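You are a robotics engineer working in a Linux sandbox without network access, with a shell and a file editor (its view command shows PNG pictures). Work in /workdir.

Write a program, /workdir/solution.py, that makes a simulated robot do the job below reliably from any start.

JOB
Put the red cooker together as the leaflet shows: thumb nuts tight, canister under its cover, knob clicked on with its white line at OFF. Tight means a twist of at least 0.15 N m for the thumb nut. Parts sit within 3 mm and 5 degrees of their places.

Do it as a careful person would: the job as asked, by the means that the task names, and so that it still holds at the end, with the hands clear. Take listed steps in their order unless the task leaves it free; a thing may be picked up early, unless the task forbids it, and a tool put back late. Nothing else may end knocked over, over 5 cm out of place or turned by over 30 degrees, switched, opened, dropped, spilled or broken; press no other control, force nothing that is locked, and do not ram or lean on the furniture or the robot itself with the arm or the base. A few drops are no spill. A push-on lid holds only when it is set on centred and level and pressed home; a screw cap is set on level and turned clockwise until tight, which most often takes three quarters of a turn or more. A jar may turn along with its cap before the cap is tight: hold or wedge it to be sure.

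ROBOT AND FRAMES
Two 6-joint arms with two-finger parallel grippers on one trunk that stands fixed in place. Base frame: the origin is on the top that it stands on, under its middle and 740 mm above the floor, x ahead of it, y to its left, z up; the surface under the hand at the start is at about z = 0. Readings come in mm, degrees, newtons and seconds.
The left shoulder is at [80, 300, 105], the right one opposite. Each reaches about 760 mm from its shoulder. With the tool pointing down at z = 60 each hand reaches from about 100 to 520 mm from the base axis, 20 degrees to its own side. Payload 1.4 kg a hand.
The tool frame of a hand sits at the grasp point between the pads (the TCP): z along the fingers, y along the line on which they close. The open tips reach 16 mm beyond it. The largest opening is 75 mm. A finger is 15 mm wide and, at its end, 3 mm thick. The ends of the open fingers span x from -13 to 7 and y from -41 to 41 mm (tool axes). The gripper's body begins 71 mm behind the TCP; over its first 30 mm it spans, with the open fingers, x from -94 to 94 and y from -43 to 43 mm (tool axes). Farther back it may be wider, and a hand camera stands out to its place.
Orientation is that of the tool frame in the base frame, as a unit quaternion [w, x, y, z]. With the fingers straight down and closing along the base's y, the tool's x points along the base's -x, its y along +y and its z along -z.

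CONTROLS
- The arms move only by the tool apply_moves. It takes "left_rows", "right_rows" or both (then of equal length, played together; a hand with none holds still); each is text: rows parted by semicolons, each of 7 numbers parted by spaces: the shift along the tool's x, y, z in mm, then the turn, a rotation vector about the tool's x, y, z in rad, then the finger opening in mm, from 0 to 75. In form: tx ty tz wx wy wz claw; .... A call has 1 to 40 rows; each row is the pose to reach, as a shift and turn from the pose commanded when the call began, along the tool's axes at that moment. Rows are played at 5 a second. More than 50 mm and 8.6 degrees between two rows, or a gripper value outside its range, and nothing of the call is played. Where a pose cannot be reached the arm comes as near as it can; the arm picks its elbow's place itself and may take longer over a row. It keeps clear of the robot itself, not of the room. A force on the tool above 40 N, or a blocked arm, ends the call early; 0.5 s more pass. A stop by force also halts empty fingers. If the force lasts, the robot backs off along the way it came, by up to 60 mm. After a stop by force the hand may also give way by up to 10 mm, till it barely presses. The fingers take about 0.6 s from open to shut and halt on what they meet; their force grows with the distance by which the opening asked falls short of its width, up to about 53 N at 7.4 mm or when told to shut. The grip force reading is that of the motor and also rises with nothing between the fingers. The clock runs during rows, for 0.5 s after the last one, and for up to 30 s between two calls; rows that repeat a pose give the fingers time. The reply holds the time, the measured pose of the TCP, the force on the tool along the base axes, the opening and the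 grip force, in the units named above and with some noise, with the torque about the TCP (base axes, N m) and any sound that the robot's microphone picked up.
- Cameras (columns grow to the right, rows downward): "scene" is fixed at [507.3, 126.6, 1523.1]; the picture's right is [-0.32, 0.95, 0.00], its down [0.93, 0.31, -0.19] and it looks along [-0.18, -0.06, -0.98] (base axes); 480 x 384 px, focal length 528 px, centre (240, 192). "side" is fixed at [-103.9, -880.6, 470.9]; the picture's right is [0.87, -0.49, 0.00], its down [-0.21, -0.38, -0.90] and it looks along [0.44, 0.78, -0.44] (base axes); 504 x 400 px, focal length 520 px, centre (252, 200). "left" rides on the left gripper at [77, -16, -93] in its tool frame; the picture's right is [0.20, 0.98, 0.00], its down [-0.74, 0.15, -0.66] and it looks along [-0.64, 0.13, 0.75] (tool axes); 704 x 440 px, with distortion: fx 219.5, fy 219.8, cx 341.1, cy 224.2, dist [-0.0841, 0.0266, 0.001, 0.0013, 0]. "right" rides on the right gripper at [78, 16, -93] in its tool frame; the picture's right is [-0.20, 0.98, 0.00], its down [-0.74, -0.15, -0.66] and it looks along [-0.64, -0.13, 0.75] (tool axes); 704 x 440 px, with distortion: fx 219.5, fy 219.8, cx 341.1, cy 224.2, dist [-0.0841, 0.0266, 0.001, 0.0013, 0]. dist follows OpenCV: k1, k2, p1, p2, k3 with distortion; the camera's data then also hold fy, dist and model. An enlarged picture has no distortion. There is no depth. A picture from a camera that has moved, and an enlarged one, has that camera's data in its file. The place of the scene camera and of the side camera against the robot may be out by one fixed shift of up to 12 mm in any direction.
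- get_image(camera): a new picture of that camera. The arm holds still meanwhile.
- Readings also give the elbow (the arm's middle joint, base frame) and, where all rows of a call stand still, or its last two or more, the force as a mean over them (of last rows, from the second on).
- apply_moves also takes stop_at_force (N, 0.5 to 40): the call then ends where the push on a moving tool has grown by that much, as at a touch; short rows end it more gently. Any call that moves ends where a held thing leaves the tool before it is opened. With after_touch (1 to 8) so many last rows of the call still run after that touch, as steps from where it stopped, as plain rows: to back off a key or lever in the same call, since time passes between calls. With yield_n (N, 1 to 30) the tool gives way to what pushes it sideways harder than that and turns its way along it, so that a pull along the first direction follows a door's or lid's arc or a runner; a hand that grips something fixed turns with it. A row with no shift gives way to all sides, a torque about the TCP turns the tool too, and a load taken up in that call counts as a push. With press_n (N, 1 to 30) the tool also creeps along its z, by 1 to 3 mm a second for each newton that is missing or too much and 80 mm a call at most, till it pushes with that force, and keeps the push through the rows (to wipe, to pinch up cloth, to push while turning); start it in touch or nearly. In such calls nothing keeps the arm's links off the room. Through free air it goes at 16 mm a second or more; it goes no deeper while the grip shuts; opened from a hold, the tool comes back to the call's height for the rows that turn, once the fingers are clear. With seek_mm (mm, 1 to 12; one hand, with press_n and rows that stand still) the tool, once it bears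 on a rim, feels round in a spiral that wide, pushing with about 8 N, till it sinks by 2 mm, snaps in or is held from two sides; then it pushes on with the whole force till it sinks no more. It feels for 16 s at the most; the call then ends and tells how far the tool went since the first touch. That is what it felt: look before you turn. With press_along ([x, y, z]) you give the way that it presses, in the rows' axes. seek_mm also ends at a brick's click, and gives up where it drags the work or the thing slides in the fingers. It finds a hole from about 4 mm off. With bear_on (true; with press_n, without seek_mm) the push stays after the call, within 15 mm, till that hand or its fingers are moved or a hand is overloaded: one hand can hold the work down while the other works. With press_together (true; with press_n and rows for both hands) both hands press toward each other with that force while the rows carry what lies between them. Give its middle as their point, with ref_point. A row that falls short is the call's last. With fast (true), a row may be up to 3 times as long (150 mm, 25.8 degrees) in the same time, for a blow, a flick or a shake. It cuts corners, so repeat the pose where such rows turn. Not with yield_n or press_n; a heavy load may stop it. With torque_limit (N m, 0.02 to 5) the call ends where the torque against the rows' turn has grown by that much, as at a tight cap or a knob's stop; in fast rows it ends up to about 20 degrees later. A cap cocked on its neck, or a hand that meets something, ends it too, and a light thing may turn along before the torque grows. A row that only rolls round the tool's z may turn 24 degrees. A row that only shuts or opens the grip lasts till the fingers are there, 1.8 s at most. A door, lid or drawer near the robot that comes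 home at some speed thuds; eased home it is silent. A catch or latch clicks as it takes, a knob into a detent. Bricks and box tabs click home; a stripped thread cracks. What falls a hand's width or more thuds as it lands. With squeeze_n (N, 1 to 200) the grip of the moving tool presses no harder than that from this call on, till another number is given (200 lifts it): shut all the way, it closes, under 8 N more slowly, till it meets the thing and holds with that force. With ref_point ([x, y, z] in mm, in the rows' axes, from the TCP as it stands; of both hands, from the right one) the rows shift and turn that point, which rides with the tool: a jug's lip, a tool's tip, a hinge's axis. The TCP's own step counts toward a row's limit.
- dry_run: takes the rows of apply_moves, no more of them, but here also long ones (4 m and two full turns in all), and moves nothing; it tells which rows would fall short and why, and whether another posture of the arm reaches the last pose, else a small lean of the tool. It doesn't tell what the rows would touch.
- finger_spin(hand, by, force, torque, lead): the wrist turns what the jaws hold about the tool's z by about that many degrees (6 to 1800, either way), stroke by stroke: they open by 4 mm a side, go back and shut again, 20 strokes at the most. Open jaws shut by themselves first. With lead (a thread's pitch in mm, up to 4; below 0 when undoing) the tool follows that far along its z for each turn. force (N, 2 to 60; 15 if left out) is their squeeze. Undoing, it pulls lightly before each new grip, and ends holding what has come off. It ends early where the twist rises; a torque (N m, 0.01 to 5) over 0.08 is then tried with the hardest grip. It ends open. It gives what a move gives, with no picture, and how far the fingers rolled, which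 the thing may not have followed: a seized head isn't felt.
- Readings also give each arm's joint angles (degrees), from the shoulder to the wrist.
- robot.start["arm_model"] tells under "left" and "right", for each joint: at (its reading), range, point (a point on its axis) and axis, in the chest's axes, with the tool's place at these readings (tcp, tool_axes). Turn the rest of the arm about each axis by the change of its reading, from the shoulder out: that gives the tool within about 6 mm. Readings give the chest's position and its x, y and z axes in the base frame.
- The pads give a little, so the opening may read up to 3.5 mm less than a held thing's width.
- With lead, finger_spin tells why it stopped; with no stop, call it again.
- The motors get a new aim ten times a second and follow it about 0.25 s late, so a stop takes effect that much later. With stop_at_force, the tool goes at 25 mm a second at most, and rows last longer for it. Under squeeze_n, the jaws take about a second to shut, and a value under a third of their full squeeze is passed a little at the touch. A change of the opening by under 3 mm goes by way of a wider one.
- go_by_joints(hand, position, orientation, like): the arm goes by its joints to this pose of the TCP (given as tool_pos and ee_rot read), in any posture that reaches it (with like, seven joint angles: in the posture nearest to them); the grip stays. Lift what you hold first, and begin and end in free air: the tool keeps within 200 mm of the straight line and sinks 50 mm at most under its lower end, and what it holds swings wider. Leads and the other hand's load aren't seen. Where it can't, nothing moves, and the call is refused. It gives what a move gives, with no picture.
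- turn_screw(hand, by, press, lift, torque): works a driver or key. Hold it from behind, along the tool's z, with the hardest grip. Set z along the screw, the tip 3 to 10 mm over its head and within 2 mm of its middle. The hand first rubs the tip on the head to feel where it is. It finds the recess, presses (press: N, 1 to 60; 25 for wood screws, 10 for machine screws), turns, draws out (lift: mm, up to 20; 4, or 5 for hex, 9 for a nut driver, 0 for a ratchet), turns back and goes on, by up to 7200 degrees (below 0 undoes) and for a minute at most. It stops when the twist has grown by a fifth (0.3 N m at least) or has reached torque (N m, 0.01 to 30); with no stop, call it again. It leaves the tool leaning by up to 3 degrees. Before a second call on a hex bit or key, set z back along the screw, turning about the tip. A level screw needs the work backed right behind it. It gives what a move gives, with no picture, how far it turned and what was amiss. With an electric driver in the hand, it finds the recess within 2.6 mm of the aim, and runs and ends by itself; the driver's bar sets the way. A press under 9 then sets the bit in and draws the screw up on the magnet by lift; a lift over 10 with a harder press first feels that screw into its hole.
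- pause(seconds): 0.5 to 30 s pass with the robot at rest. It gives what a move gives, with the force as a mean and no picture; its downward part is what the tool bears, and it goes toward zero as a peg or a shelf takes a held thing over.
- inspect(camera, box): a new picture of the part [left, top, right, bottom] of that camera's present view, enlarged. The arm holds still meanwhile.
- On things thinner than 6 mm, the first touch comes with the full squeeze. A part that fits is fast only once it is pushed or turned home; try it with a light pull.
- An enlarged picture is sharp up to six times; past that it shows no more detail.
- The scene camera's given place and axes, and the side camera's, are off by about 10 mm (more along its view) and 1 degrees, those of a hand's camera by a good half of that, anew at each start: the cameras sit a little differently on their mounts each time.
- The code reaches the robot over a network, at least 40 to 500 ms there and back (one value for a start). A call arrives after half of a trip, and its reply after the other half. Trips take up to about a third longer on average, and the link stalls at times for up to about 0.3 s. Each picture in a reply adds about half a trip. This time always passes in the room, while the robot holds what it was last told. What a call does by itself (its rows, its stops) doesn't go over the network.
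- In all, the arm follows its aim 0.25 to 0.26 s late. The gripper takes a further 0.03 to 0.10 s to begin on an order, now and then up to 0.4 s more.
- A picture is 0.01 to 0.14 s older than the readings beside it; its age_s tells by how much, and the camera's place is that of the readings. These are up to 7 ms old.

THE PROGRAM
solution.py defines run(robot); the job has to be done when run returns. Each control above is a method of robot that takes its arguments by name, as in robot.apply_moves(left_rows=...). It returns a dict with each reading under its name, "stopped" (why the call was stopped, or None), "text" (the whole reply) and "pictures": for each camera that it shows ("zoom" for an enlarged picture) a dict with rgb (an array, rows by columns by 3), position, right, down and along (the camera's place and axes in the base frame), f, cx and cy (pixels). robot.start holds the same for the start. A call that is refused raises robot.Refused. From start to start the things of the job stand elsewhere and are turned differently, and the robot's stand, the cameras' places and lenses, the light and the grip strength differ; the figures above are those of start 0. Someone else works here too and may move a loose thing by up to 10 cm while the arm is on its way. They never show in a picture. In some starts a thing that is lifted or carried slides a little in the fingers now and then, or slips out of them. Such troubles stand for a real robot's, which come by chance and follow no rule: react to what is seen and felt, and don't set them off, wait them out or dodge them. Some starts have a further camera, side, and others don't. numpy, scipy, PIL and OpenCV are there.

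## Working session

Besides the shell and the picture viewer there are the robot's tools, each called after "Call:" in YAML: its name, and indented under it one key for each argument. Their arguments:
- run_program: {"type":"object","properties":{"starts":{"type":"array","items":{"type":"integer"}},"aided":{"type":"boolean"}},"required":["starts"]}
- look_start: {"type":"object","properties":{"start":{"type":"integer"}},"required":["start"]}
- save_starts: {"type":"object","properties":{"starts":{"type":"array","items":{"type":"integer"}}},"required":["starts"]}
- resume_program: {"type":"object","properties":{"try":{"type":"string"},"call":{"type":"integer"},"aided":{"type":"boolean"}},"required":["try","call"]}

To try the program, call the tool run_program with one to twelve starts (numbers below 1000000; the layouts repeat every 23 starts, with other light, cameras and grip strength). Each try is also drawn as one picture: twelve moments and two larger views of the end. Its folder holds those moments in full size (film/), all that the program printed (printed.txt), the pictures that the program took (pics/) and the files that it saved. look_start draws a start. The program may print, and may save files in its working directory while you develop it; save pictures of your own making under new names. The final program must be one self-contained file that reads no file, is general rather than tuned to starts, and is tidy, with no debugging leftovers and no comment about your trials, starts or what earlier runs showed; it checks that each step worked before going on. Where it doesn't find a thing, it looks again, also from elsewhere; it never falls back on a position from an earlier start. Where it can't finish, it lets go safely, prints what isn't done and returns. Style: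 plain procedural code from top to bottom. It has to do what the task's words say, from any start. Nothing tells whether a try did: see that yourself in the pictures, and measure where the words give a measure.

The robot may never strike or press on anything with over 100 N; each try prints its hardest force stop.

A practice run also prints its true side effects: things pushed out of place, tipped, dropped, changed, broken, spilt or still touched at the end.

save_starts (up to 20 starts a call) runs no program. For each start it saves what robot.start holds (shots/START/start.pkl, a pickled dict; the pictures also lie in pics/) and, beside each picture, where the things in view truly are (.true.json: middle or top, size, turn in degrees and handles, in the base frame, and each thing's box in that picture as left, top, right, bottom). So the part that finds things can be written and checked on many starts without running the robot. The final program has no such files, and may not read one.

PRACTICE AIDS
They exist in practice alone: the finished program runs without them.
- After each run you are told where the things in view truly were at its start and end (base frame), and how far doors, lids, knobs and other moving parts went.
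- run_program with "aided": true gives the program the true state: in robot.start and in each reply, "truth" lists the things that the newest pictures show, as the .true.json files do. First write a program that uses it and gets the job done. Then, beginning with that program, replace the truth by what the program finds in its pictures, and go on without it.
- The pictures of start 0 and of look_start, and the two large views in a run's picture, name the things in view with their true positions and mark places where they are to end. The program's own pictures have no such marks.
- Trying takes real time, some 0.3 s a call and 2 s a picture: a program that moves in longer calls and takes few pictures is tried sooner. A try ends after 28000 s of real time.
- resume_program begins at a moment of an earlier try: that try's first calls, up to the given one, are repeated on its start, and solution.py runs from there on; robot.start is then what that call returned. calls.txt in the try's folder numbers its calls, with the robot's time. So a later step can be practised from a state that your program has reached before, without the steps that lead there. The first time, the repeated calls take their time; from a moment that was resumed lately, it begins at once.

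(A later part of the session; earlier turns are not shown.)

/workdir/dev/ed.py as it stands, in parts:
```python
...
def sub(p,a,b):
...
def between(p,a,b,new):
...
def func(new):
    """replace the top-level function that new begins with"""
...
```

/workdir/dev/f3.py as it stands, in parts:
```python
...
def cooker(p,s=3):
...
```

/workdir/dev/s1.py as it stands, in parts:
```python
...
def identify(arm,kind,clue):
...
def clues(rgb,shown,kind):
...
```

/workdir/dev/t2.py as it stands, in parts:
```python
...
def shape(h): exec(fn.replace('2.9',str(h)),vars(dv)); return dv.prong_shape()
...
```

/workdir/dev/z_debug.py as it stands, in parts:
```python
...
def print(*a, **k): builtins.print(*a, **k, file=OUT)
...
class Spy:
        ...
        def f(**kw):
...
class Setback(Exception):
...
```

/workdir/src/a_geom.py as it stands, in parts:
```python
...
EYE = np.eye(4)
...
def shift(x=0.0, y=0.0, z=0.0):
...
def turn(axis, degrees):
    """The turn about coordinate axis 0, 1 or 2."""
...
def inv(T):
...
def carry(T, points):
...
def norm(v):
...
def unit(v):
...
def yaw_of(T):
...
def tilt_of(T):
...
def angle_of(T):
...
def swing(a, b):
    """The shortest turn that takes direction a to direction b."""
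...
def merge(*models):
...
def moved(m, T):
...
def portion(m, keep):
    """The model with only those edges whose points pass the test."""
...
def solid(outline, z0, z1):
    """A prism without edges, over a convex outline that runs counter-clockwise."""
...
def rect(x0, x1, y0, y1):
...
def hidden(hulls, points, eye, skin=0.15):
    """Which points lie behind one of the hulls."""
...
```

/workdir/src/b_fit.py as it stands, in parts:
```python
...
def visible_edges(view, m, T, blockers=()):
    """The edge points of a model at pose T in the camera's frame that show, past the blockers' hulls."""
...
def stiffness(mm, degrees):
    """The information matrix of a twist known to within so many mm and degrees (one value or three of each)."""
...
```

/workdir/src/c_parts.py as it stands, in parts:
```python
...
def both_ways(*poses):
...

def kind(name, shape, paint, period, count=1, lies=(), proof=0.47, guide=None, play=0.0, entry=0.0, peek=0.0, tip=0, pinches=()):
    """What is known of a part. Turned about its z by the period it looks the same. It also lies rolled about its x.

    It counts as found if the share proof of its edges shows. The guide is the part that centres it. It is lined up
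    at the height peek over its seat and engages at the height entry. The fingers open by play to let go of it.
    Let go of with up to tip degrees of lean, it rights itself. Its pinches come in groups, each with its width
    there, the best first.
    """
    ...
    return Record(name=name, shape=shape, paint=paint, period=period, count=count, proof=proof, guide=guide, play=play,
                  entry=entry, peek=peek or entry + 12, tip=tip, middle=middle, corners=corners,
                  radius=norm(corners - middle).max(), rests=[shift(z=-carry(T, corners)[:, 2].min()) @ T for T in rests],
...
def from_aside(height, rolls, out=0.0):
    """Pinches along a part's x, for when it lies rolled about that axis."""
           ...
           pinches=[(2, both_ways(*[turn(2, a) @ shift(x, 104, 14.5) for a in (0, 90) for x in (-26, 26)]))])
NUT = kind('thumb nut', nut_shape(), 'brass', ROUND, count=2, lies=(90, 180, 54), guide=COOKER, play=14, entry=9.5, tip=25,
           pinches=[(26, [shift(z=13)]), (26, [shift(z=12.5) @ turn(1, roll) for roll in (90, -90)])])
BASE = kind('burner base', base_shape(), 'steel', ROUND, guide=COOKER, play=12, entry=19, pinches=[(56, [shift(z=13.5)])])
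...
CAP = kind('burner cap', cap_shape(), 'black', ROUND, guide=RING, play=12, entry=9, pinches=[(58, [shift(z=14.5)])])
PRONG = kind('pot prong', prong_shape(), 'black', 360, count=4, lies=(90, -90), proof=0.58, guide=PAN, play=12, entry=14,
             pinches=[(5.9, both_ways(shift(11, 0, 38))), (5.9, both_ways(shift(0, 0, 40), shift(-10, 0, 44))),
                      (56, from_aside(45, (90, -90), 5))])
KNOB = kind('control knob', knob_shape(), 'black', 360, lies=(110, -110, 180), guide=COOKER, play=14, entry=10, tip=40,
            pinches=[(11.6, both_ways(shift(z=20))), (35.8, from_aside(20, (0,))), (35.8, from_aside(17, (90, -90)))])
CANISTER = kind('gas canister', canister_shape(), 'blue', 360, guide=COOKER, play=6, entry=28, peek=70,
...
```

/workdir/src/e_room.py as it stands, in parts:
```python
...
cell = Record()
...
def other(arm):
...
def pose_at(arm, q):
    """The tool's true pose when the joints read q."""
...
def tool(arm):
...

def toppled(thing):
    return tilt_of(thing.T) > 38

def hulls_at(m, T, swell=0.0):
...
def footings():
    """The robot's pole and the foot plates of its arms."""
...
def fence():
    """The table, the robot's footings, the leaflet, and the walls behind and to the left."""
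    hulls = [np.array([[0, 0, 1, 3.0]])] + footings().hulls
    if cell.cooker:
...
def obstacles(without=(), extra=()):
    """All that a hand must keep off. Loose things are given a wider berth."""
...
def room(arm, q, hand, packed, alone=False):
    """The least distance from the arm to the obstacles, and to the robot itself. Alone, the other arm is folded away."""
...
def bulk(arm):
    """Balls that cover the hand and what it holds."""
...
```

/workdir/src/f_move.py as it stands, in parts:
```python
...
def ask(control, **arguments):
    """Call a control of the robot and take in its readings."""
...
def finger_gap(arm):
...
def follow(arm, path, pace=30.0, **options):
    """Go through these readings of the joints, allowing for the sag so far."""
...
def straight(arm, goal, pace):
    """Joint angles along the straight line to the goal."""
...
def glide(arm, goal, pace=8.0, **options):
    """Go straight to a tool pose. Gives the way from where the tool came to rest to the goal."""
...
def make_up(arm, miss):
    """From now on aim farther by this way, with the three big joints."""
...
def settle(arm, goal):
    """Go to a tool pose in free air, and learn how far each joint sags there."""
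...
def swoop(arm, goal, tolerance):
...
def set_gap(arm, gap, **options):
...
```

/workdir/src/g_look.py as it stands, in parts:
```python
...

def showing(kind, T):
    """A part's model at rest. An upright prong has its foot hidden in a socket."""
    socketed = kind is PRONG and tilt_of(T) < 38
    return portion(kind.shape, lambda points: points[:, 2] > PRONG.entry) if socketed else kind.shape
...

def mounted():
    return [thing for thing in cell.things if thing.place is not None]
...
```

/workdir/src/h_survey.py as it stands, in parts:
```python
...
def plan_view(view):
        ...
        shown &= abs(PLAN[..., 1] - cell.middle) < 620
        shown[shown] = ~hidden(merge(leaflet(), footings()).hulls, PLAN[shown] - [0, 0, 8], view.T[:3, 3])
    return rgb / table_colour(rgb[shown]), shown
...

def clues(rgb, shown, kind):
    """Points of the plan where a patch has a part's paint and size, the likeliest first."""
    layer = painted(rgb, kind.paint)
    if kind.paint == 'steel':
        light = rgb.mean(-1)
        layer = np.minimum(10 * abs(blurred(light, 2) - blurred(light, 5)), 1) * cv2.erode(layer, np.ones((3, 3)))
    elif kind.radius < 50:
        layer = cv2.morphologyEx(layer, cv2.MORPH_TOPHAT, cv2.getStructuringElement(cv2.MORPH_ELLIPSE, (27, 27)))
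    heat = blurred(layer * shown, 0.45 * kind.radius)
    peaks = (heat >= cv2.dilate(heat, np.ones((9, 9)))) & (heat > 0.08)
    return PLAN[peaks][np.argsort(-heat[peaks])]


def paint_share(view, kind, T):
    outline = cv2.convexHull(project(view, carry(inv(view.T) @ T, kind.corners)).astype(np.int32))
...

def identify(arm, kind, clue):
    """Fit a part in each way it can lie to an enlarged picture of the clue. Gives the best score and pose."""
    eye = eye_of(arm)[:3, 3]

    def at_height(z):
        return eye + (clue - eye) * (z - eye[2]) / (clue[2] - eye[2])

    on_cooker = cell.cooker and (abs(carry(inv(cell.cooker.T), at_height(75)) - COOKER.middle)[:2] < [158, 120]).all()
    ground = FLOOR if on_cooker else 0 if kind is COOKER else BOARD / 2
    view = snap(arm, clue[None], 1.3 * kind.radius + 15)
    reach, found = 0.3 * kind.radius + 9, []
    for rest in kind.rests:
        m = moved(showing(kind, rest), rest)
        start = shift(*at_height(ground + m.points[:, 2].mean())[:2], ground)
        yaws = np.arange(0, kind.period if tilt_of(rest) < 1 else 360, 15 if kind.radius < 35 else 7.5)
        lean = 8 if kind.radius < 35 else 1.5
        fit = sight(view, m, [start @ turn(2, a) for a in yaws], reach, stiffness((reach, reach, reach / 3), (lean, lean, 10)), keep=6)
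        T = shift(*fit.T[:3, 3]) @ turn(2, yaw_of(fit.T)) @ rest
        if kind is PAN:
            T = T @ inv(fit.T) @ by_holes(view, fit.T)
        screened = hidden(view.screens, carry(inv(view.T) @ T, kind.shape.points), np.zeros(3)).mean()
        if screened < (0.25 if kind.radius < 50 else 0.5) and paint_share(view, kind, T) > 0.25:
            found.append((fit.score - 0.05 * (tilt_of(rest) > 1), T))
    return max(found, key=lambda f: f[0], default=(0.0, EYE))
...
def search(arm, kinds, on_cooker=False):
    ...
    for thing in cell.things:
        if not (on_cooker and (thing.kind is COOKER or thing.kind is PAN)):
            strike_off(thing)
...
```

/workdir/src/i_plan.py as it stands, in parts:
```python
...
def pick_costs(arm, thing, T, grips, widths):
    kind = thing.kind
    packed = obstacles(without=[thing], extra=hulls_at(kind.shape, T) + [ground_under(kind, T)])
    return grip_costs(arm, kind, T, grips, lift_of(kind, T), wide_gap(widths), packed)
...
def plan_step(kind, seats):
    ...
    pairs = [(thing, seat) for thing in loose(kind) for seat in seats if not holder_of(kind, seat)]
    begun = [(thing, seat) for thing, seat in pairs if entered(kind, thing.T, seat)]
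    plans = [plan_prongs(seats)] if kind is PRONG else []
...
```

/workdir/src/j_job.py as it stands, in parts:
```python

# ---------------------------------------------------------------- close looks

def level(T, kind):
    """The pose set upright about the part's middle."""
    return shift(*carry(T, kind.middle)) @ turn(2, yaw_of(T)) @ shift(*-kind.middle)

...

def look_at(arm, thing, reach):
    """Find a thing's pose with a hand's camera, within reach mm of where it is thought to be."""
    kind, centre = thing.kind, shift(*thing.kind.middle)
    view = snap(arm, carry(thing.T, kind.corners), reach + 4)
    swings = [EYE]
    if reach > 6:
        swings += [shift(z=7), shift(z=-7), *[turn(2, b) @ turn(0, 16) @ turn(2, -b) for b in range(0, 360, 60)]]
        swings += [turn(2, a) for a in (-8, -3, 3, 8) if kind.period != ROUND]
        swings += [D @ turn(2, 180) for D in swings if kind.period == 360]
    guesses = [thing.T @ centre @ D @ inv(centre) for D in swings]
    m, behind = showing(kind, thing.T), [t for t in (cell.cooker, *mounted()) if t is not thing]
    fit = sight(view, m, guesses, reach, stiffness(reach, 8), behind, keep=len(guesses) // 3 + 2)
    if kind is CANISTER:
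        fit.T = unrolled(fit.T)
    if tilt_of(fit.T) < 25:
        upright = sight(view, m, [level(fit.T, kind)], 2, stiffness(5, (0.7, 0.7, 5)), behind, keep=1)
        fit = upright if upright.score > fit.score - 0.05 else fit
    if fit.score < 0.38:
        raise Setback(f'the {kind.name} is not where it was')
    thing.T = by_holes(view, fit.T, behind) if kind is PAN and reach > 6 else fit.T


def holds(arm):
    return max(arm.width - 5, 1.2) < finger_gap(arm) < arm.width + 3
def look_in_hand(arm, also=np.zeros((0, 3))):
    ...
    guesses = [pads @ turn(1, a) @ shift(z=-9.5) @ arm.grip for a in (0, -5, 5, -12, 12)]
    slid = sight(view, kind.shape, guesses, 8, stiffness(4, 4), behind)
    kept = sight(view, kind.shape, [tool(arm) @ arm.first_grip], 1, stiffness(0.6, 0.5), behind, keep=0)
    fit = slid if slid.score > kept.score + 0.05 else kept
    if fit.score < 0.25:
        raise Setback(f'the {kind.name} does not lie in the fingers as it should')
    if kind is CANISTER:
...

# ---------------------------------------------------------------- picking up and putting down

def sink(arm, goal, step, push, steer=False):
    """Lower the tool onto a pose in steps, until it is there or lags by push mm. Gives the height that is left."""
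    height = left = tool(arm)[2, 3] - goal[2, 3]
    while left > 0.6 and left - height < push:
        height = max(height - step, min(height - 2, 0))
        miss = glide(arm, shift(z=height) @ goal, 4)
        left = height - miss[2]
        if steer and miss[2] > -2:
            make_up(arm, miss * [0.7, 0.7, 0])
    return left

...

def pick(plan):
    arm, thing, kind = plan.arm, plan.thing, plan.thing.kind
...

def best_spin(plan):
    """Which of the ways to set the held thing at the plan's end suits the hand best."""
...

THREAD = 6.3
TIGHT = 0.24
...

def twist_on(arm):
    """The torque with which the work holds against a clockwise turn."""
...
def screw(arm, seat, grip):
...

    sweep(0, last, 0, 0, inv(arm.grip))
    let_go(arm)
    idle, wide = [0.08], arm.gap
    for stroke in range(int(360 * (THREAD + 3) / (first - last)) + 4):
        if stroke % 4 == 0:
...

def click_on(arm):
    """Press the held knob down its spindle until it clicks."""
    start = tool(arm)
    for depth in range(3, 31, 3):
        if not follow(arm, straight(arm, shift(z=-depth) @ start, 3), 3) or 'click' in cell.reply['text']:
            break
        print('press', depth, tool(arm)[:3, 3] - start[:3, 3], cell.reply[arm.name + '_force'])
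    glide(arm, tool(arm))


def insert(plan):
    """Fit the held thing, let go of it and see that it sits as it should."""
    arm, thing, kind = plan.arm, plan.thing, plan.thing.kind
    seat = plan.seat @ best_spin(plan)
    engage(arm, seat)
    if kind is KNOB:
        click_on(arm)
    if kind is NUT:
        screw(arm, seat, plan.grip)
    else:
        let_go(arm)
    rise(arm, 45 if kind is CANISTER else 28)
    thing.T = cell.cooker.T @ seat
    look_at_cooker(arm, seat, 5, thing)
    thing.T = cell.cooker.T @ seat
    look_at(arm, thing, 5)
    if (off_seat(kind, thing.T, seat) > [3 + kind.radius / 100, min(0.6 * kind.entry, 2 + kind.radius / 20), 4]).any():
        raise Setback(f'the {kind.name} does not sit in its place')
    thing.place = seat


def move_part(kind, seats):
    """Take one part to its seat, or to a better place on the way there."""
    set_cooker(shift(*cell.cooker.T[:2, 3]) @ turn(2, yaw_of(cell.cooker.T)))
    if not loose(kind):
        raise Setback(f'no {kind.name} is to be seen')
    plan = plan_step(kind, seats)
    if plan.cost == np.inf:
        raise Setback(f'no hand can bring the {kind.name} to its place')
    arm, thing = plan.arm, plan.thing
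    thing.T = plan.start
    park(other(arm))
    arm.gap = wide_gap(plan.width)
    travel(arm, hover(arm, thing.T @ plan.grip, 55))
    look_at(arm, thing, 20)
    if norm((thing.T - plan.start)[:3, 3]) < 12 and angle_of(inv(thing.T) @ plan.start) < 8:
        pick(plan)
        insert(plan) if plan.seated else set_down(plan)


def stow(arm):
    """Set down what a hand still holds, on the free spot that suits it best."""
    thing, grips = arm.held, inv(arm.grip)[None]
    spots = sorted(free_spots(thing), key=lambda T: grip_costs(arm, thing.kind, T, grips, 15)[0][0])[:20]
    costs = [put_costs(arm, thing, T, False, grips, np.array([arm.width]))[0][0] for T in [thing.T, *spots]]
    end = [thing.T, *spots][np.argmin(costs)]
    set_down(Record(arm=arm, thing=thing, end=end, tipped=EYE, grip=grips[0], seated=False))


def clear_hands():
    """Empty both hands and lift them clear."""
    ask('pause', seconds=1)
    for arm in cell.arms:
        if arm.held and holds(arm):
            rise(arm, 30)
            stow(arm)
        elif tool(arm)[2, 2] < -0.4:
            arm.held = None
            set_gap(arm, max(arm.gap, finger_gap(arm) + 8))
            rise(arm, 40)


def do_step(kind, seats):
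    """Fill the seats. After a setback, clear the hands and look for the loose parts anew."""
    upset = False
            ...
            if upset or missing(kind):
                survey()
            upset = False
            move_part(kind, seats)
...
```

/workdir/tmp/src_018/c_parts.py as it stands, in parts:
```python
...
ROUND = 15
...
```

View /workdir/start0/pics/000_scene.png

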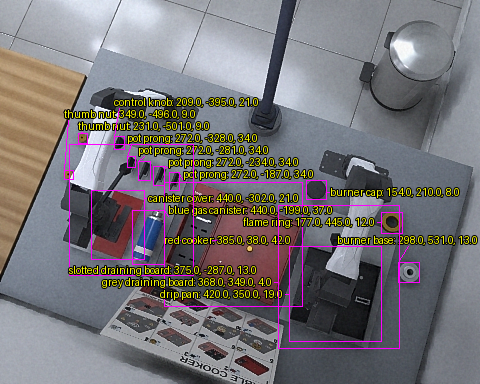

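```bash
cd /workdir/dev; cp -r ../src ../tmp/src_bak_021; cat > /tmp/e.py <<'EOF'
from ed import *
# ---- parts: capture ranges
sub('c',"def kind(name, shape, paint, period, count=1, lies=(), proof=0.47, guide=None, play=0.0, entry=0.0, peek=0.0, tip=0, pinches=()):",
"def kind(name, shape, paint, period, count=1, lies=(), proof=0.47, guide=None, play=0.0, entry=0.0, peek=0.0, slop=(2.4, 2.4),\n         tip=0, pinches=()):")
sub('c',"""    at the height peek over its seat and engages at the height entry. The fingers open by play to let go of it.
    Let go of with up to tip degrees of lean, it rights itself. Its pinches come in groups, each with its width
    there, the best first.""","""    at the height peek over its seat and engages at the height entry, from as far off as the slop (along and across
    the pads). The fingers open by play to let go of it. Let go of with up to tip degrees of lean, it rights itself.
    Its pinches come in groups, each with its width there, the best first.""")
sub('c',"entry=entry, peek=peek or entry + 12, tip=tip,","entry=entry, peek=peek or entry + 12, slop=slop, tip=tip,")
sub('c',"play=14, entry=9.5, tip=25,\n           pinches","play=14, entry=9.5, tip=25,\n           slop=(1.2, 1.2), pinches")
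sub('c',"""guide=PAN, play=12, entry=14,
             pinches=[(5.9, both_ways(shift(11, 0, 38))), (5.9, both_ways(shift(0, 0, 40), shift(-10, 0, 44))),
                      (56, from_aside(45, (90, -90), 5))])""","""guide=PAN, play=12, entry=14,
             slop=(3, 1.5), pinches=[(5.9, both_ways(shift(11, 0, 38))), (5.9, both_ways(shift(0, 0, 40), shift(-10, 0, 44))),
                                     (56, from_aside(45, (90, -90), 5))])""")
sub('c',"entry=10, tip=40,\n            pinches","entry=10, tip=40, slop=(1.2, 1.2),\n            pinches")
sub('e',"def toppled(thing):\n    return tilt_of(thing.T) > 38","def on_edge(kind, T):\n    \"\"\"Whether this is a prong that stands upright.\"\"\"\n    return kind is PRONG and tilt_of(T) < 38\n\n\ndef forget(thing):\n    cell.things = [t for t in cell.things if t is not thing or t.place is not None]")
func('''def showing(kind, T):
    """A part's model at rest. An upright prong has its foot hidden in a socket."""
    return portion(kind.shape, lambda points: points[:, 2] > PRONG.entry) if on_edge(kind, T) else kind.shape''')
func('''def look_at(arm, thing, reach):
    """Find a thing's pose with a hand's camera, within reach mm of where it is thought to be."""
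    kind, centre = thing.kind, shift(*thing.kind.middle)
    view = snap(arm, carry(thing.T, kind.corners), reach + 4)
    swings, trust = [EYE], stiffness(reach, 8)
    if reach > 6:
        swings += [shift(z=7), shift(z=-7), *[D for D in TILTS if not on_edge(kind, thing.T)]]
        swings += [turn(2, a) for a in (-8, -3, 3, 8) if kind.period != ROUND]
        swings += [D @ turn(2, 180) for D in swings if kind.period == 360]
    if on_edge(kind, thing.T):
        trust = stiffness(reach, (2, 2, 8)) if reach > 6 else stiffness(2, 1)
    guesses = [thing.T @ centre @ D @ inv(centre) for D in swings]
    m, behind = showing(kind, thing.T), [t for t in (cell.cooker, *mounted()) if t is not thing]
    fit = sight(view, m, guesses, reach, trust, behind, keep=len(guesses) // 3 + 2)
    if kind is CANISTER:
        fit.T = unrolled(fit.T)
    if tilt_of(fit.T) < 25 and not on_edge(kind, thing.T):
        upright = sight(view, m, [level(fit.T, kind)], 2, stiffness(5, (0.7, 0.7, 5)), behind, keep=1)
        fit = upright if upright.score > fit.score - 0.05 else fit
    if fit.score < (0.38 if reach > 6 else 0.3):
        forget(thing)
        raise Setback(f'the {kind.name} is not where it was')
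    thing.T = by_holes(view, fit.T, behind) if kind is PAN and reach > 6 else fit.T''')
sub('j',"# ---------------------------------------------------------------- close looks\n","# ---------------------------------------------------------------- close looks\n\nTILTS = [turn(2, a) @ turn(0, 16) @ turn(2, -a) for a in range(0, 360, 60)]\n\n")
sub('j',"def look_at(arm, thing, reach):",'''def viewpoint(arm, kind, T, grip, height):
    """Joint angles from which to look at a part: over its grip, but aside where it would show edge-on."""
    return hover(arm, T @ grip @ shift(y=-40 * arm.side * on_edge(kind, T)), height)


def look_at(arm, thing, reach):''')
sub('j',"slid = sight(view, kind.shape, guesses, 8, stiffness(4, 4), behind)","slid = sight(view, kind.shape, guesses, 8, stiffness(1 if kind is PRONG else 4, 4), behind)")
sub('j',"    if fit.score < 0.25:\n        raise Setback('the cooker is not where it was')","    if 0 < fit.score < 0.25:\n        raise Setback('the cooker is not where it was')")
sub('j',"# ---------------------------------------------------------------- picking up and putting down\n",'''def entered(kind, T, seat):
    """Whether a part at pose T has gone into its seat, or as far onto its peg as it goes freely."""
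    rest = FREE_HEIGHT.get(kind.name, 0)
    return (off_seat(kind, T, seat) < [5, rest + 0.55 * (kind.entry - rest), 6]).all()


def sits(arm, thing, seat):
    """Whether a hand's camera shows the thing in its seat."""
    kind, centre = thing.kind, shift(*thing.kind.middle)
    thing.T = cell.cooker.T @ seat
    look_at_cooker(arm, seat, 5, thing)
    thing.T = cell.cooker.T @ seat
    view = snap(arm, carry(thing.T, kind.corners), 12)
    m, behind = showing(kind, thing.T), [cell.cooker, *mounted()]
    home = sight(view, m, [thing.T], 1, stiffness(1, 0.5), behind, keep=0)
    astray = sight(view, m, [thing.T @ shift(z=h) for h in (0, kind.entry / 2, kind.entry)], 6, stiffness(5, 6), behind)
    fit = astray if astray.score > home.score + 0.1 else home
    thing.T = fit.T
    limits = [3 + kind.radius / 100, min(0.6 * kind.entry, 2 + kind.radius / 20), 4]
    return fit.score > 0.25 and (off_seat(kind, thing.T, seat) < limits).all()


# ---------------------------------------------------------------- picking up and putting down
'''.replace("kind, centre = thing.kind, shift(*thing.kind.middle)\n    thing.T = cell","kind = thing.kind\n    thing.T = cell"))
func('''def sink(arm, goal, step, push, steer=False):
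    """Lower the tool onto a pose in steps, until it is there or sticks while it lags by push mm. Gives the height left."""
    height = left = gain = tool(arm)[2, 3] - goal[2, 3]
    while left > 0.6 and left - height < (push if gain < 0.6 else 3 * push):
        height = height - 2 if left - height > push else max(height - step, min(height - 2, 0))
        miss = glide(arm, shift(z=height) @ goal, 4)
        gain, left = left - height + miss[2], height - miss[2]
        if steer and miss[2] > -2:
            make_up(arm, miss * [0.7, 0.7, 0])
    return left''')
between('j',"def pick(plan):","def best_spin",'''def grasp(plan):
    arm, thing, kind = plan.arm, plan.thing, plan.thing.kind
    depth = carry(thing.T, kind.corners)[:, 2].max() - carry(thing.T @ plan.grip, [0, 0, 16])[2]
    near = above(arm, thing.T @ plan.grip, min(depth, 20) + 8)
    if on_edge(kind, thing.T):
        travel(arm, near)
    settle(arm, pose_at(arm, near))
    look_at(arm, thing, 5)
    if sink(arm, thing.T @ plan.grip, 8, 4, steer=True) > 5:
        raise Setback(f'the fingers do not get round the {kind.name}')
    set_gap(arm, 0, squeeze_n=200)
    grip = inv(tool(arm)) @ thing.T
    pinch = grip @ plan.grip
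    squared = shift(pinch[0, 3], 0, pinch[2, 3]) @ swing(pinch[:3, 1], EYE[1, :3]) @ shift(*-pinch[:3, 3]) @ grip
    arm.width, arm.grip, arm.first_grip = plan.width, squared, squared
    if not holds(arm):
        raise Setback(f'the fingers missed the {kind.name}')
    arm.held, thing.place = thing, None


def lift(arm):
    rise(arm, lift_of(arm.held.kind, arm.held.T) + 15)
    look_in_hand(arm)


''')
between('j',"THREAD = 6.3","def twist_on",'''FREE_HEIGHT = {NUT.name: 6.3, KNOB.name: 6.3}
TIGHT = 0.24
NUDGES = np.array([(0, 0), (0, 0), (-1, 0), (0, 1), (0, -1), (1, 0), (-1, 1), (-1, -1), (1, 1), (1, -1), (-2, 0), (2, 0), (0, 2), (0, -2)])


def engage(arm, seat):
    """Lower the held thing into its seat. Where it stays on the rim, lift it and try again a little aside."""
    thing, kind = arm.held, arm.held.kind

    def goal(height):
        return shift(z=height) @ cell.cooker.T @ seat @ inv(arm.grip)

    if kind is PAN:
        inward = unit((cell.cooker.T - goal(0))[:2, 3])
        travel(arm, hover(arm, shift(*55 * inward) @ goal(0), 50))
    else:
        travel(arm, hover(arm, goal(0), kind.peek + 16))
    look_at_seat(arm, seat, 10)
    for along, across in NUDGES * kind.slop:
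        settle(arm, pose_at(arm, above(arm, goal(0), kind.peek)))
        look_at_seat(arm, seat, 3)
        nudge = shift(*carry(turn(2, yaw_of(tool(arm) @ turn(1, 180))), [along, across, 0]))
        swoop(arm, nudge @ goal(kind.entry + 2.5), 0.45 if kind.radius < 50 else 0.7)
        sink(arm, nudge @ goal(FREE_HEIGHT.get(kind.name, 0) - 2), 6, 3.5)
        look_at_cooker(arm, seat, 4, thing)
        look_in_hand(arm)
        if entered(kind, tool(arm) @ arm.grip, seat):
            return
        rise(arm, kind.peek - 4)
    raise Setback(f'the {kind.name} does not go into its place')


''')
sub('j',"    sweep(0, last, 0, 0, inv(arm.grip))\n    let_go(arm)\n    idle, wide = [0.08], arm.gap\n    for stroke in range(int(360 * (THREAD + 3) / (first - last)) + 4):",
"    nut.T, arm.held = tool(arm) @ arm.grip, None\n    sweep(0, last, 0, 0, inv(arm.grip), squeeze_n=18)\n    idle, wide = [0.08], arm.width + NUT.play\n    for stroke in range(int(360 * (FREE_HEIGHT[NUT.name] + 3) / (first - last)) + 4):")
func('''def insert(plan):
    """Fit the held thing, let go of it and see that it sits as it should."""
    arm, thing, kind = plan.arm, plan.thing, plan.thing.kind
    if plan.begun:
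        seat = min(plan.seat @ kind.spins, key=lambda T: angle_of(inv(cell.cooker.T @ T) @ thing.T))
    else:
        lift(arm)
        seat = plan.seat @ best_spin(plan)
        engage(arm, seat)
    if kind is NUT:
        screw(arm, seat, plan.grip)
    elif kind is KNOB:
        click_on(arm)
    else:
        let_go(arm)
    rise(arm, 45 if kind is CANISTER else 28)
    thing.T = cell.cooker.T @ seat
    if kind is PRONG:
        travel(arm, viewpoint(arm, kind, thing.T, plan.grip, 45))
    if not sits(arm, thing, seat):
        raise Setback(f'the {kind.name} does not sit in its place')
    thing.place = seat''')
func('''def click_on(arm):
    """Press the held knob down its spindle until it clicks."""
    start, arm.held.T, arm.held = tool(arm), tool(arm) @ arm.grip, None
    for depth in range(3, 31, 3):
        if not follow(arm, straight(arm, shift(z=-depth) @ start, 3), 3) or 'click' in cell.reply['text']:
            break
        print('press', depth, tool(arm)[:3, 3] - start[:3, 3], cell.reply[arm.name + '_force'])
    glide(arm, tool(arm))
    set_gap(arm, arm.width + KNOB.play)''')
func('''def move_part(kind, seats):
    """Take one part to its seat, or to a better place on the way there."""
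    set_cooker(shift(*cell.cooker.T[:2, 3]) @ turn(2, yaw_of(cell.cooker.T)))
    if not loose(kind):
        raise Setback(f'no {kind.name} is to be seen')
    plan = plan_step(kind, seats)
    if plan.cost == np.inf:
        raise Setback(f'no hand can bring the {kind.name} to its place')
    arm, thing = plan.arm, plan.thing
    thing.T = plan.start
    park(other(arm))
    arm.gap = wide_gap(plan.width)
    travel(arm, viewpoint(arm, kind, thing.T, plan.grip, 55))
    if over_cooker(thing.T[:3, 3]):
        look_at_cooker(arm, shift(*carry(inv(cell.cooker.T), thing.T[:3, 3])), 10, thing)
    look_at(arm, thing, 20)
    plan.begun = plan.seated and entered(kind, thing.T, plan.seat)
    if plan.begun and kind.name not in FREE_HEIGHT:
        plan.begun, thing.place = False, plan.seat if sits(arm, thing, plan.seat) else None
        if thing.place is not None:
            return
    if thing.place is not None or (norm((thing.T - plan.start)[:3, 3]) < 12 and angle_of(inv(thing.T) @ plan.start) < 8):
        grasp(plan)
        if plan.seated:
            insert(plan)
        else:
            lift(arm)
            set_down(plan)''')
func('''def stow(arm):
    """Set down what a hand still holds: where it came from, on the free spot that suits it best, or else just below."""
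    thing, kind, grips = arm.held, arm.held.kind, inv(arm.grip)[None]
    spots = [T for rest in kind.rests for T in free_spots(thing, rest)]
    spots = [thing.T] * (kind is not PRONG) + sorted(spots, key=lambda T: grip_costs(arm, kind, T, grips, 15)[0][0])[:20]
    costs = [put_costs(arm, thing, T, False, grips, np.array([arm.width]))[0][0] + 3 * (T is not thing.T) for T in spots]
    if min(costs, default=np.inf) < np.inf:
        set_down(Record(arm=arm, thing=thing, end=spots[np.argmin(costs)], tipped=EYE, grip=grips[0], seated=False))
    else:
        sink(arm, shift(z=-tool(arm)[2, 3]) @ tool(arm), 6, 3.5)
        let_go(arm)
        rise(arm, 40)''')
func('''def clear_hands():
    """Empty both hands and lift them clear."""
    ask('pause', seconds=1)
    for arm in cell.arms:
        if arm.held and not holds(arm):
            forget(arm.held)
            arm.held = None
        if arm.held:
            rise(arm, 30)
            stow(arm)
        elif tool(arm)[2, 2] < -0.3:
            set_gap(arm, max(arm.gap, finger_gap(arm) + 8))
            rise(arm, 40)''')
sub('j',"                survey()\n","                survey([kind])\n")
sub('j',"    survey()\n","    survey(PARTS, closely=False)\n")
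sub('j','After a setback, clear the hands and look for the loose parts anew.','After a setback, clear the hands and look round anew.')
sub('i',"if entered(kind, thing.T, seat)]","if (off_seat(kind, thing.T, seat) < [12, 30, 15]).all()]")
EOF
python3 /tmp/e.py; grep -n "toppled" ../src/*; SHOW=plan:prong C=2 timeout 500 python3 - <<'EOF'
EOF
```

```text
../src/e_room.py:54:def toppled(thing):
../src/h_survey.py:160:        cell.fixtures = [hulls_at(solid(rect(-8, 32, -7, 7), -8, 16), t.T)[0] for t in loose(PRONG) if not toppled(t)]Traceback (most recent call last):
  File "/tmp/e.py", line 1, in <module>
    from ed import *
ModuleNotFoundError: No module named 'ed'
```

```bash
cd /workdir/dev; PYTHONPATH=. python3 /tmp/e.py; cat > /tmp/e2.py <<'EOF'
from ed import *
sub('c',"         tip=0, pinches=()):","         proud=0.0, tip=0, pinches=()):")
sub('c',"""    the pads). The fingers open by play to let go of it. Let go of with up to tip degrees of lean, it rights itself.
    Its pinches come in groups, each with its width there, the best first.""","""    the pads). Until it is screwed or pressed home, it stands proud by so much. The fingers open by play to let go
    of it, and with up to tip degrees of lean it then rights itself. Its pinches come in groups, each with its width
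    there, the best first.""")
sub('c',"slop=slop, tip=tip,","slop=slop, proud=proud, tip=tip,")
sub('c',"           slop=(1.2, 1.2), pinches=[(26","           slop=(1.2, 1.2), proud=6.3, pinches=[(26")
sub('c',"tip=40, slop=(1.2, 1.2),\n            pinches","tip=40, slop=(1.2, 1.2),\n            proud=6.3, pinches")
sub('j',"FREE_HEIGHT = {NUT.name: 6.3, KNOB.name: 6.3}\n","")
sub('j',"    rest = FREE_HEIGHT.get(kind.name, 0)\n    return (off_seat(kind, T, seat) < [5, rest + 0.55 * (kind.entry - rest), 6]).all()","    return (off_seat(kind, T, seat) < [5, 0.45 * kind.proud + 0.55 * kind.entry, 6]).all()")
sub('j',"FREE_HEIGHT.get(kind.name, 0)","kind.proud")
sub('j',"FREE_HEIGHT[NUT.name]","NUT.proud")
sub('j',"""    if plan.begun and kind.name not in FREE_HEIGHT:
        plan.begun, thing.place = False, plan.seat if sits(arm, thing, plan.seat) else None
        if thing.place is not None:
            return
    if thing.place is not None or (""","""    if plan.begun and not kind.proud and sits(arm, thing, plan.seat):
        thing.place = plan.seat
    elif thing.place is not None or (""")
sub('j',"    if plan.begun:\n        seat = min","    if plan.begun and kind.proud:\n        seat = min")
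# ---- survey
sub('h',"if not toppled(t)]","if on_edge(PRONG, t.T)]")
func('''def footings(height):
    """The robot's pole up to a height, and the foot plates of its arms."""
    return merge(solid(rect(-200, 60, -60, 60), 0, height), *[solid(rect(20, 100, y - 106, y + 106), 0, 8) for y in (300, -300)])''')
sub('e',"footings().hulls","footings(900).hulls")
sub('h',"footings()).hulls","footings(20)).hulls")
sub('g',"def mounted():","def over_cooker(point):\n    return cell.cooker and (abs(carry(inv(cell.cooker.T), point) - COOKER.middle)[:2] < [158, 120]).all()\n\n\ndef mounted():")
func('''def clues(rgb, shown, kind):
    """Points of the plan where a patch has a part's paint and size, the likeliest first."""
    layer = painted(rgb, kind.paint)
    if kind.paint == 'steel':
        light = rgb.mean(-1)
        layer = np.minimum(10 * abs(blurred(light, 2) - blurred(light, 5)), 1) * cv2.erode(layer, np.ones((3, 3)))
    if kind.radius < 50:
        stripes = [cv2.morphologyEx(cv2.dilate(layer, np.ones(thick)), cv2.MORPH_OPEN, np.ones(long))
                   for thick, long in (((1, 3), (35, 1)), ((3, 1), (1, 35)))]
        patches = cv2.morphologyEx(layer, cv2.MORPH_OPEN, cv2.getStructuringElement(cv2.MORPH_ELLIPSE, (27, 27)))
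        layer = np.maximum(layer - np.maximum(patches, 0.8 * np.max(stripes, 0)), 0)
    heat = blurred(layer * shown, (0.28 if kind is PRONG else 0.45) * kind.radius)
    peaks = (heat >= cv2.dilate(heat, np.ones((9, 9)))) & (heat > 0.06)
    return PLAN[peaks][np.argsort(-heat[peaks])]''')
func('''def identify(arm, kind, clue):
    """Fit a part in each way it can lie to an enlarged picture of the clue. Gives the best score and pose."""
    eye = eye_of(arm)[:3, 3]

    def on_ray(point, z):
        return eye + (point - eye) * (z - eye[2]) / (point[2] - eye[2])

    ground = FLOOR if over_cooker(on_ray(clue, 75)) else 0 if kind is COOKER else BOARD / 2
    view = snap(arm, clue[None], 1.3 * kind.radius + 15)
    reach, found = 0.3 * kind.radius + 9, []
    for rest in kind.rests:
        m = moved(showing(kind, rest), rest)
        start = shift(*on_ray(clue, ground + m.points[:, 2].mean())[:2], ground)
        yaws = np.arange(0, kind.period if tilt_of(rest) < 1 else 360, 15 if kind.radius < 35 else 7.5)
        lean = 8 if kind.radius < 35 else 1.5
        fit = sight(view, m, [start @ turn(2, a) for a in yaws], reach, stiffness((reach, reach, reach / 3), (lean, lean, 10)), keep=6)
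        T = shift(*on_ray(fit.T[:3, 3], np.clip(fit.T[2, 3], ground - 4, ground + 8))) @ turn(2, yaw_of(fit.T)) @ rest
        if kind is PAN:
            T = T @ inv(fit.T) @ by_holes(view, fit.T)
        screened = hidden(view.screens, carry(inv(view.T) @ T, kind.shape.points), np.zeros(3)).mean()
        if screened < 0.5 and paint_share(view, kind, T) > 0.25:
            found.append((fit.score - 0.05 * (tilt_of(rest) > 1) - 0.12 * (screened > 0.25 and kind.radius < 50), T))
    return max(found, key=lambda f: f[0], default=(0.0, EYE))''')
sub('h',"if not (on_cooker and (thing.kind is COOKER or thing.kind is PAN)):","if not (on_cooker and (thing.kind is COOKER or thing.kind is PAN and thing.place is not None)):")
func('''def survey(kinds, closely=True):
    """Find the missing parts of these kinds: with the scene camera while the arms make way in turn, then with the hands'."""
    for arm in cell.arms:
        park(arm)
    follow_cooker()
    search(None, PARTS)
    for count, postures in enumerate(MAKING_WAY):
        if any(map(missing, kinds)) or not cell.fixtures:
            for arm, q in sorted(zip(cell.arms, postures), key=lambda pair: pair[1][0]):
                if min(room(arm, q, bulk(arm), obstacles())) > 20:
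                    travel(arm, q, 40)
            search(None, PARTS, on_cooker=count > 1 and bool(mounted()))
    for arm in cell.arms:
        for q in [np.array([bearing, *bend, 90, 0.0]) for bend in ((-25, 95, 82), (15, 45, 82)) for bearing in (-60, 0, 60)]:
            if closely and not all(map(loose, kinds)) and min(room(arm, q, bulk(arm), obstacles(), alone=True)) > 20:
                park(other(arm))
                travel(arm, q, 40)
                search(arm, kinds, on_cooker=True)
    if not mounted():
        cell.fixtures = [hulls_at(solid(rect(-8, 32, -7, 7), -8, 16), t.T)[0] for t in loose(PRONG) if on_edge(PRONG, t.T)]
        cell.fixtures += [hulls_at(solid(rect(-28, 28, -55, 55), -37, -12), t.T)[0] for t in loose(CANISTER)]''')
EOF
PYTHONPATH=. python3 /tmp/e2.py; for s in 0 1 2 3 5 6; do python3 s1.py 020_start$s; done > /tmp/o1.txt & for s in 7 8 9 12 13 20; do python3 s1.py 020_start$s; done > /tmp/o2.txt; wait; cat /tmp/o1.txt /tmp/o2.txt
```

```text
020_start0 21s 18 MISSING ['flame ring']
    cook 0.54 d29; pan 0.69; cove 0.83; cani 0.70; ring 0.00 t0/10; nut 0.82; nut 0.65; cap 0.80; knob 0.65 d8 y-8 t180/0; pron 0.78; pron 0.78; pron 0.78; pron 0.77; base 0.72;
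    false 2 
020_start1 26s 32 MISSING ['burner cap', 'burner base']
    cook 0.39 d32; pan 0.68 d14; cove 0.82; cani 0.66; ring 0.84 d13; nut 0.83 d13; nut 0.81 d15; cap 0.00; knob 0.74 d10; pron 0.76; pron 0.73; pron 0.77; pron 0.78;
    false 17 
020_start2 34s 25 MISSING ['control knob']
    cook 0.42 d27; pan 0.75 d8; cove 0.87 d7; cani 0.61; ring 0.89; nut 0.77 d7; nut 0.56 d10 t90/90; cap 0.84; pron 0.82; pron 0.81; pron 0.79 d7; pron 0.81; base 0.75 d8;
    false 10 knob 0.41 523,-117; knob 0.34 214,-333; knob 0.36 97,492; pron 0.43 523,-117;
020_start3 22s 16 MISSING []
    cook 0.61 d30; pan 0.72; cove 0.90 d12; cani 0.76; ring 0.84; nut 0.82 d13; nut 0.77 d11; cap 0.81; knob 0.74 d7 y7 t180/0; pron 0.79 d12; pron 0.79 d10; pron 0.79 d9; pron 0.79 d7; base 0.74 t0/19;
    false 0 
020_start5 20s 16 MISSING []
    cook 0.55 d11; pan 0.70 d7; cove 0.84; cani 0.61; ring 0.87; nut 0.88; nut 0.88 d7; cap 0.85 d7; knob 0.77 y-109 t180/0; pron 0.72; pron 0.75; pron 0.74; pron 0.68; base 0.68 d8 t0/19;
    false 0 
020_start6 18s 17 MISSING ['flame ring']
    cook 0.63; pan 0.70; cove 0.89 d9; cani 0.74; nut 0.82 d7; nut 0.83 d12; cap 0.87 d7; knob 0.78 d8 t0/20; pron 0.82 d10; pron 0.82 d11; pron 0.82 d9; pron 0.82 d8; base 0.57 d11;
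    false 2 
020_start7 22s 17 MISSING []
    cook 0.40 d19; pan 0.75; cove 0.84; cani 0.65; ring 0.83; nut 0.83; nut 0.78; cap 0.86; knob 0.70 t0/16; pron 0.82; pron 0.80; pron 0.79; pron 0.77; base 0.76;
    false 1 
020_start8 20s 32 MISSING ['burner cap', 'burner base']
    cook 0.50 d24; pan 0.68; cove 0.85 d8; cani 0.75; ring 0.91; nut 0.83; nut 0.83; cap 0.00; knob 0.59 y-11 t0/20; pron 0.81; pron 0.78; pron 0.82; pron 0.80;
    false 17 
020_start9 20s 16 MISSING []
    cook 0.52 d28; pan 0.74; cove 0.82; cani 0.62; ring 0.88 t0/14; nut 0.83; nut 0.84; cap 0.96; knob 0.74 t0/26; pron 0.85; pron 0.83; pron 0.83; pron 0.83; base 0.78;
    false 0 
020_start12 35s 29 MISSING ['flame ring', 'thumb nut']
    cook 0.48 d34; pan 0.69; cove 0.86 d7; cani 0.70; nut 0.84; nut 0.46 t90/90; cap 0.95; knob 0.72; pron 0.80; pron 0.81; pron 0.80; pron 0.82; base 0.93;
    false 14 knob 0.44 265,-288; knob 0.43 265,-333;
020_start20 28s 20 MISSING ['flame ring']
    cook 0.45 d13; pan 0.69; cove 0.83 d8; cani 0.66 d6; ring 0.00; nut 0.81 d11; nut 0.76 d10; cap 0.88; knob 0.75 d9; pron 0.80 d7; pron 0.82 d6; pron 0.82; pron 0.80; base 0.71;
    false 4 knob 0.46 250,-234; knob 0.33 247,-186;Traceback (most recent call last):
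  File "/workdir/dev/s1.py", line 36, in <module>
    wake(Fake(run)); take_readings(cell.robot.parked); LOG.clear(); t0=time.time()
         ~~~~^^^^^
  File "/workdir/dev/s1.py", line 7, in __init__
    s.p,st,s.parked=mosaic(run); s.start=dict(st,pictures={c:dict(p,rgb=np.zeros((384,480,3) if c=='scene' else (440,704,3))) for c,p in st['pictures'].items()}); s.n=0
                    ~~~~~~^^^^^
  File "/workdir/dev/dv.py", line 66, in mosaic
    I=[e for e in L if e[1]=='inspect']; k0=[e[2]['box'] for e in I].index([0,0,100,80])
                                            ~~~~~~~~~~~~~~~~~~~~~~~~~~~~~~^^^^^^^^^^^^^^
ValueError: [0, 0, 100, 80] is not in list
```

```bash
cd /workdir/dev; cat > /tmp/e2.py <<'EOF'
from ed import *
sub('h',"""            found.append((fit.score - 0.05 * (tilt_of(rest) > 1) - 0.12 * (screened > 0.25 and kind.radius < 50), T))
    return max(found, key=lambda f: f[0], default=(0.0, EYE))""","""            score = fit.score - 0.12 * (screened > 0.25 and kind.radius < 50)
            found.append(((score - kind.proof) * visible_edges(view, m, fit.seen).weights.sum(), score, T))
    return max(found, key=lambda f: f[0], default=(0.0, 0.0, EYE))[1:]""")
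sub('h',"Gives the best score and pose.","Gives score and pose of the best proven.")
EOF
PYTHONPATH=. python3 /tmp/e2.py; SHOW=plan:knob C=2 python3 s1.py 020_start0 020_start2 020_start12 020_start20 020_start1 020_start8 | cut -c1-220
```

```text
020_start0 21s 18 MISSING ['flame ring']
    cook 0.54 d29; pan 0.69; cove 0.83; cani 0.70; ring 0.00 t0/10; nut 0.82; nut 0.65; cap 0.80; knob 0.63; pron 0.78; pron 0.78; pron 0.78; pron 0.77; base 0.72;
    false 2 
020_start2 36s 25 MISSING ['control knob']
    cook 0.42 d27; pan 0.75 d8; cove 0.87 d7; cani 0.61; ring 0.89; nut 0.77 d7; nut 0.61 d10 t90/90; cap 0.84; pron 0.82; pron 0.81; pron 0.79 d7; pron 0.81; base 0.75 d8;
    false 10 knob 0.46 523,-117; knob 0.34 208,-285; knob 0.39 214,-333; knob 0.36 208,-189; knob 0.41 97,492; pron 0.48 523,-117;
020_start12 32s 27 MISSING ['flame ring', 'pot prong']
    cook 0.48 d34; pan 0.69; cove 0.86 d7; cani 0.70; nut 0.84; nut 0.51 t90/90; cap 0.95; pron 0.80; pron 0.81; pron 0.82; pron 0.80; base 0.93;
    false 13 knob 0.49 265,-288; pron 0.41 703,291; pron 0.55 421,210;
020_start20 29s 25 MISSING ['flame ring', 'pot prong']
    cook 0.45 d13; pan 0.69; cove 0.83 d8; cani 0.66 d6; ring 0.00; nut 0.81 d11; nut 0.76 d10; cap 0.88; pron 0.82 d6; pron 0.82; pron 0.80; pron 0.80 d7; base 0.71;
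    false 10 knob 0.51 250,-234; pron 0.34 238,-393;
020_start1 17s 32 MISSING ['burner cap', 'burner base']
    cook 0.39 d32; pan 0.68 d14; cove 0.82; cani 0.66; ring 0.84 d13; nut 0.83 d13; nut 0.81 d15; cap 0.00; knob 0.74 d10; pron 0.76; pron 0.73; pron 0.77; pron 0.78;
    false 17 pron 0.37 10,-132;
020_start8 14s 32 MISSING ['burner cap', 'burner base']
    cook 0.50 d24; pan 0.68; cove 0.85 d8; cani 0.75; ring 0.91; nut 0.83; nut 0.83; cap 0.00; knob 0.59 y-11 t0/20; pron 0.81; pron 0.78; pron 0.82; pron 0.80;
    false 17 
```

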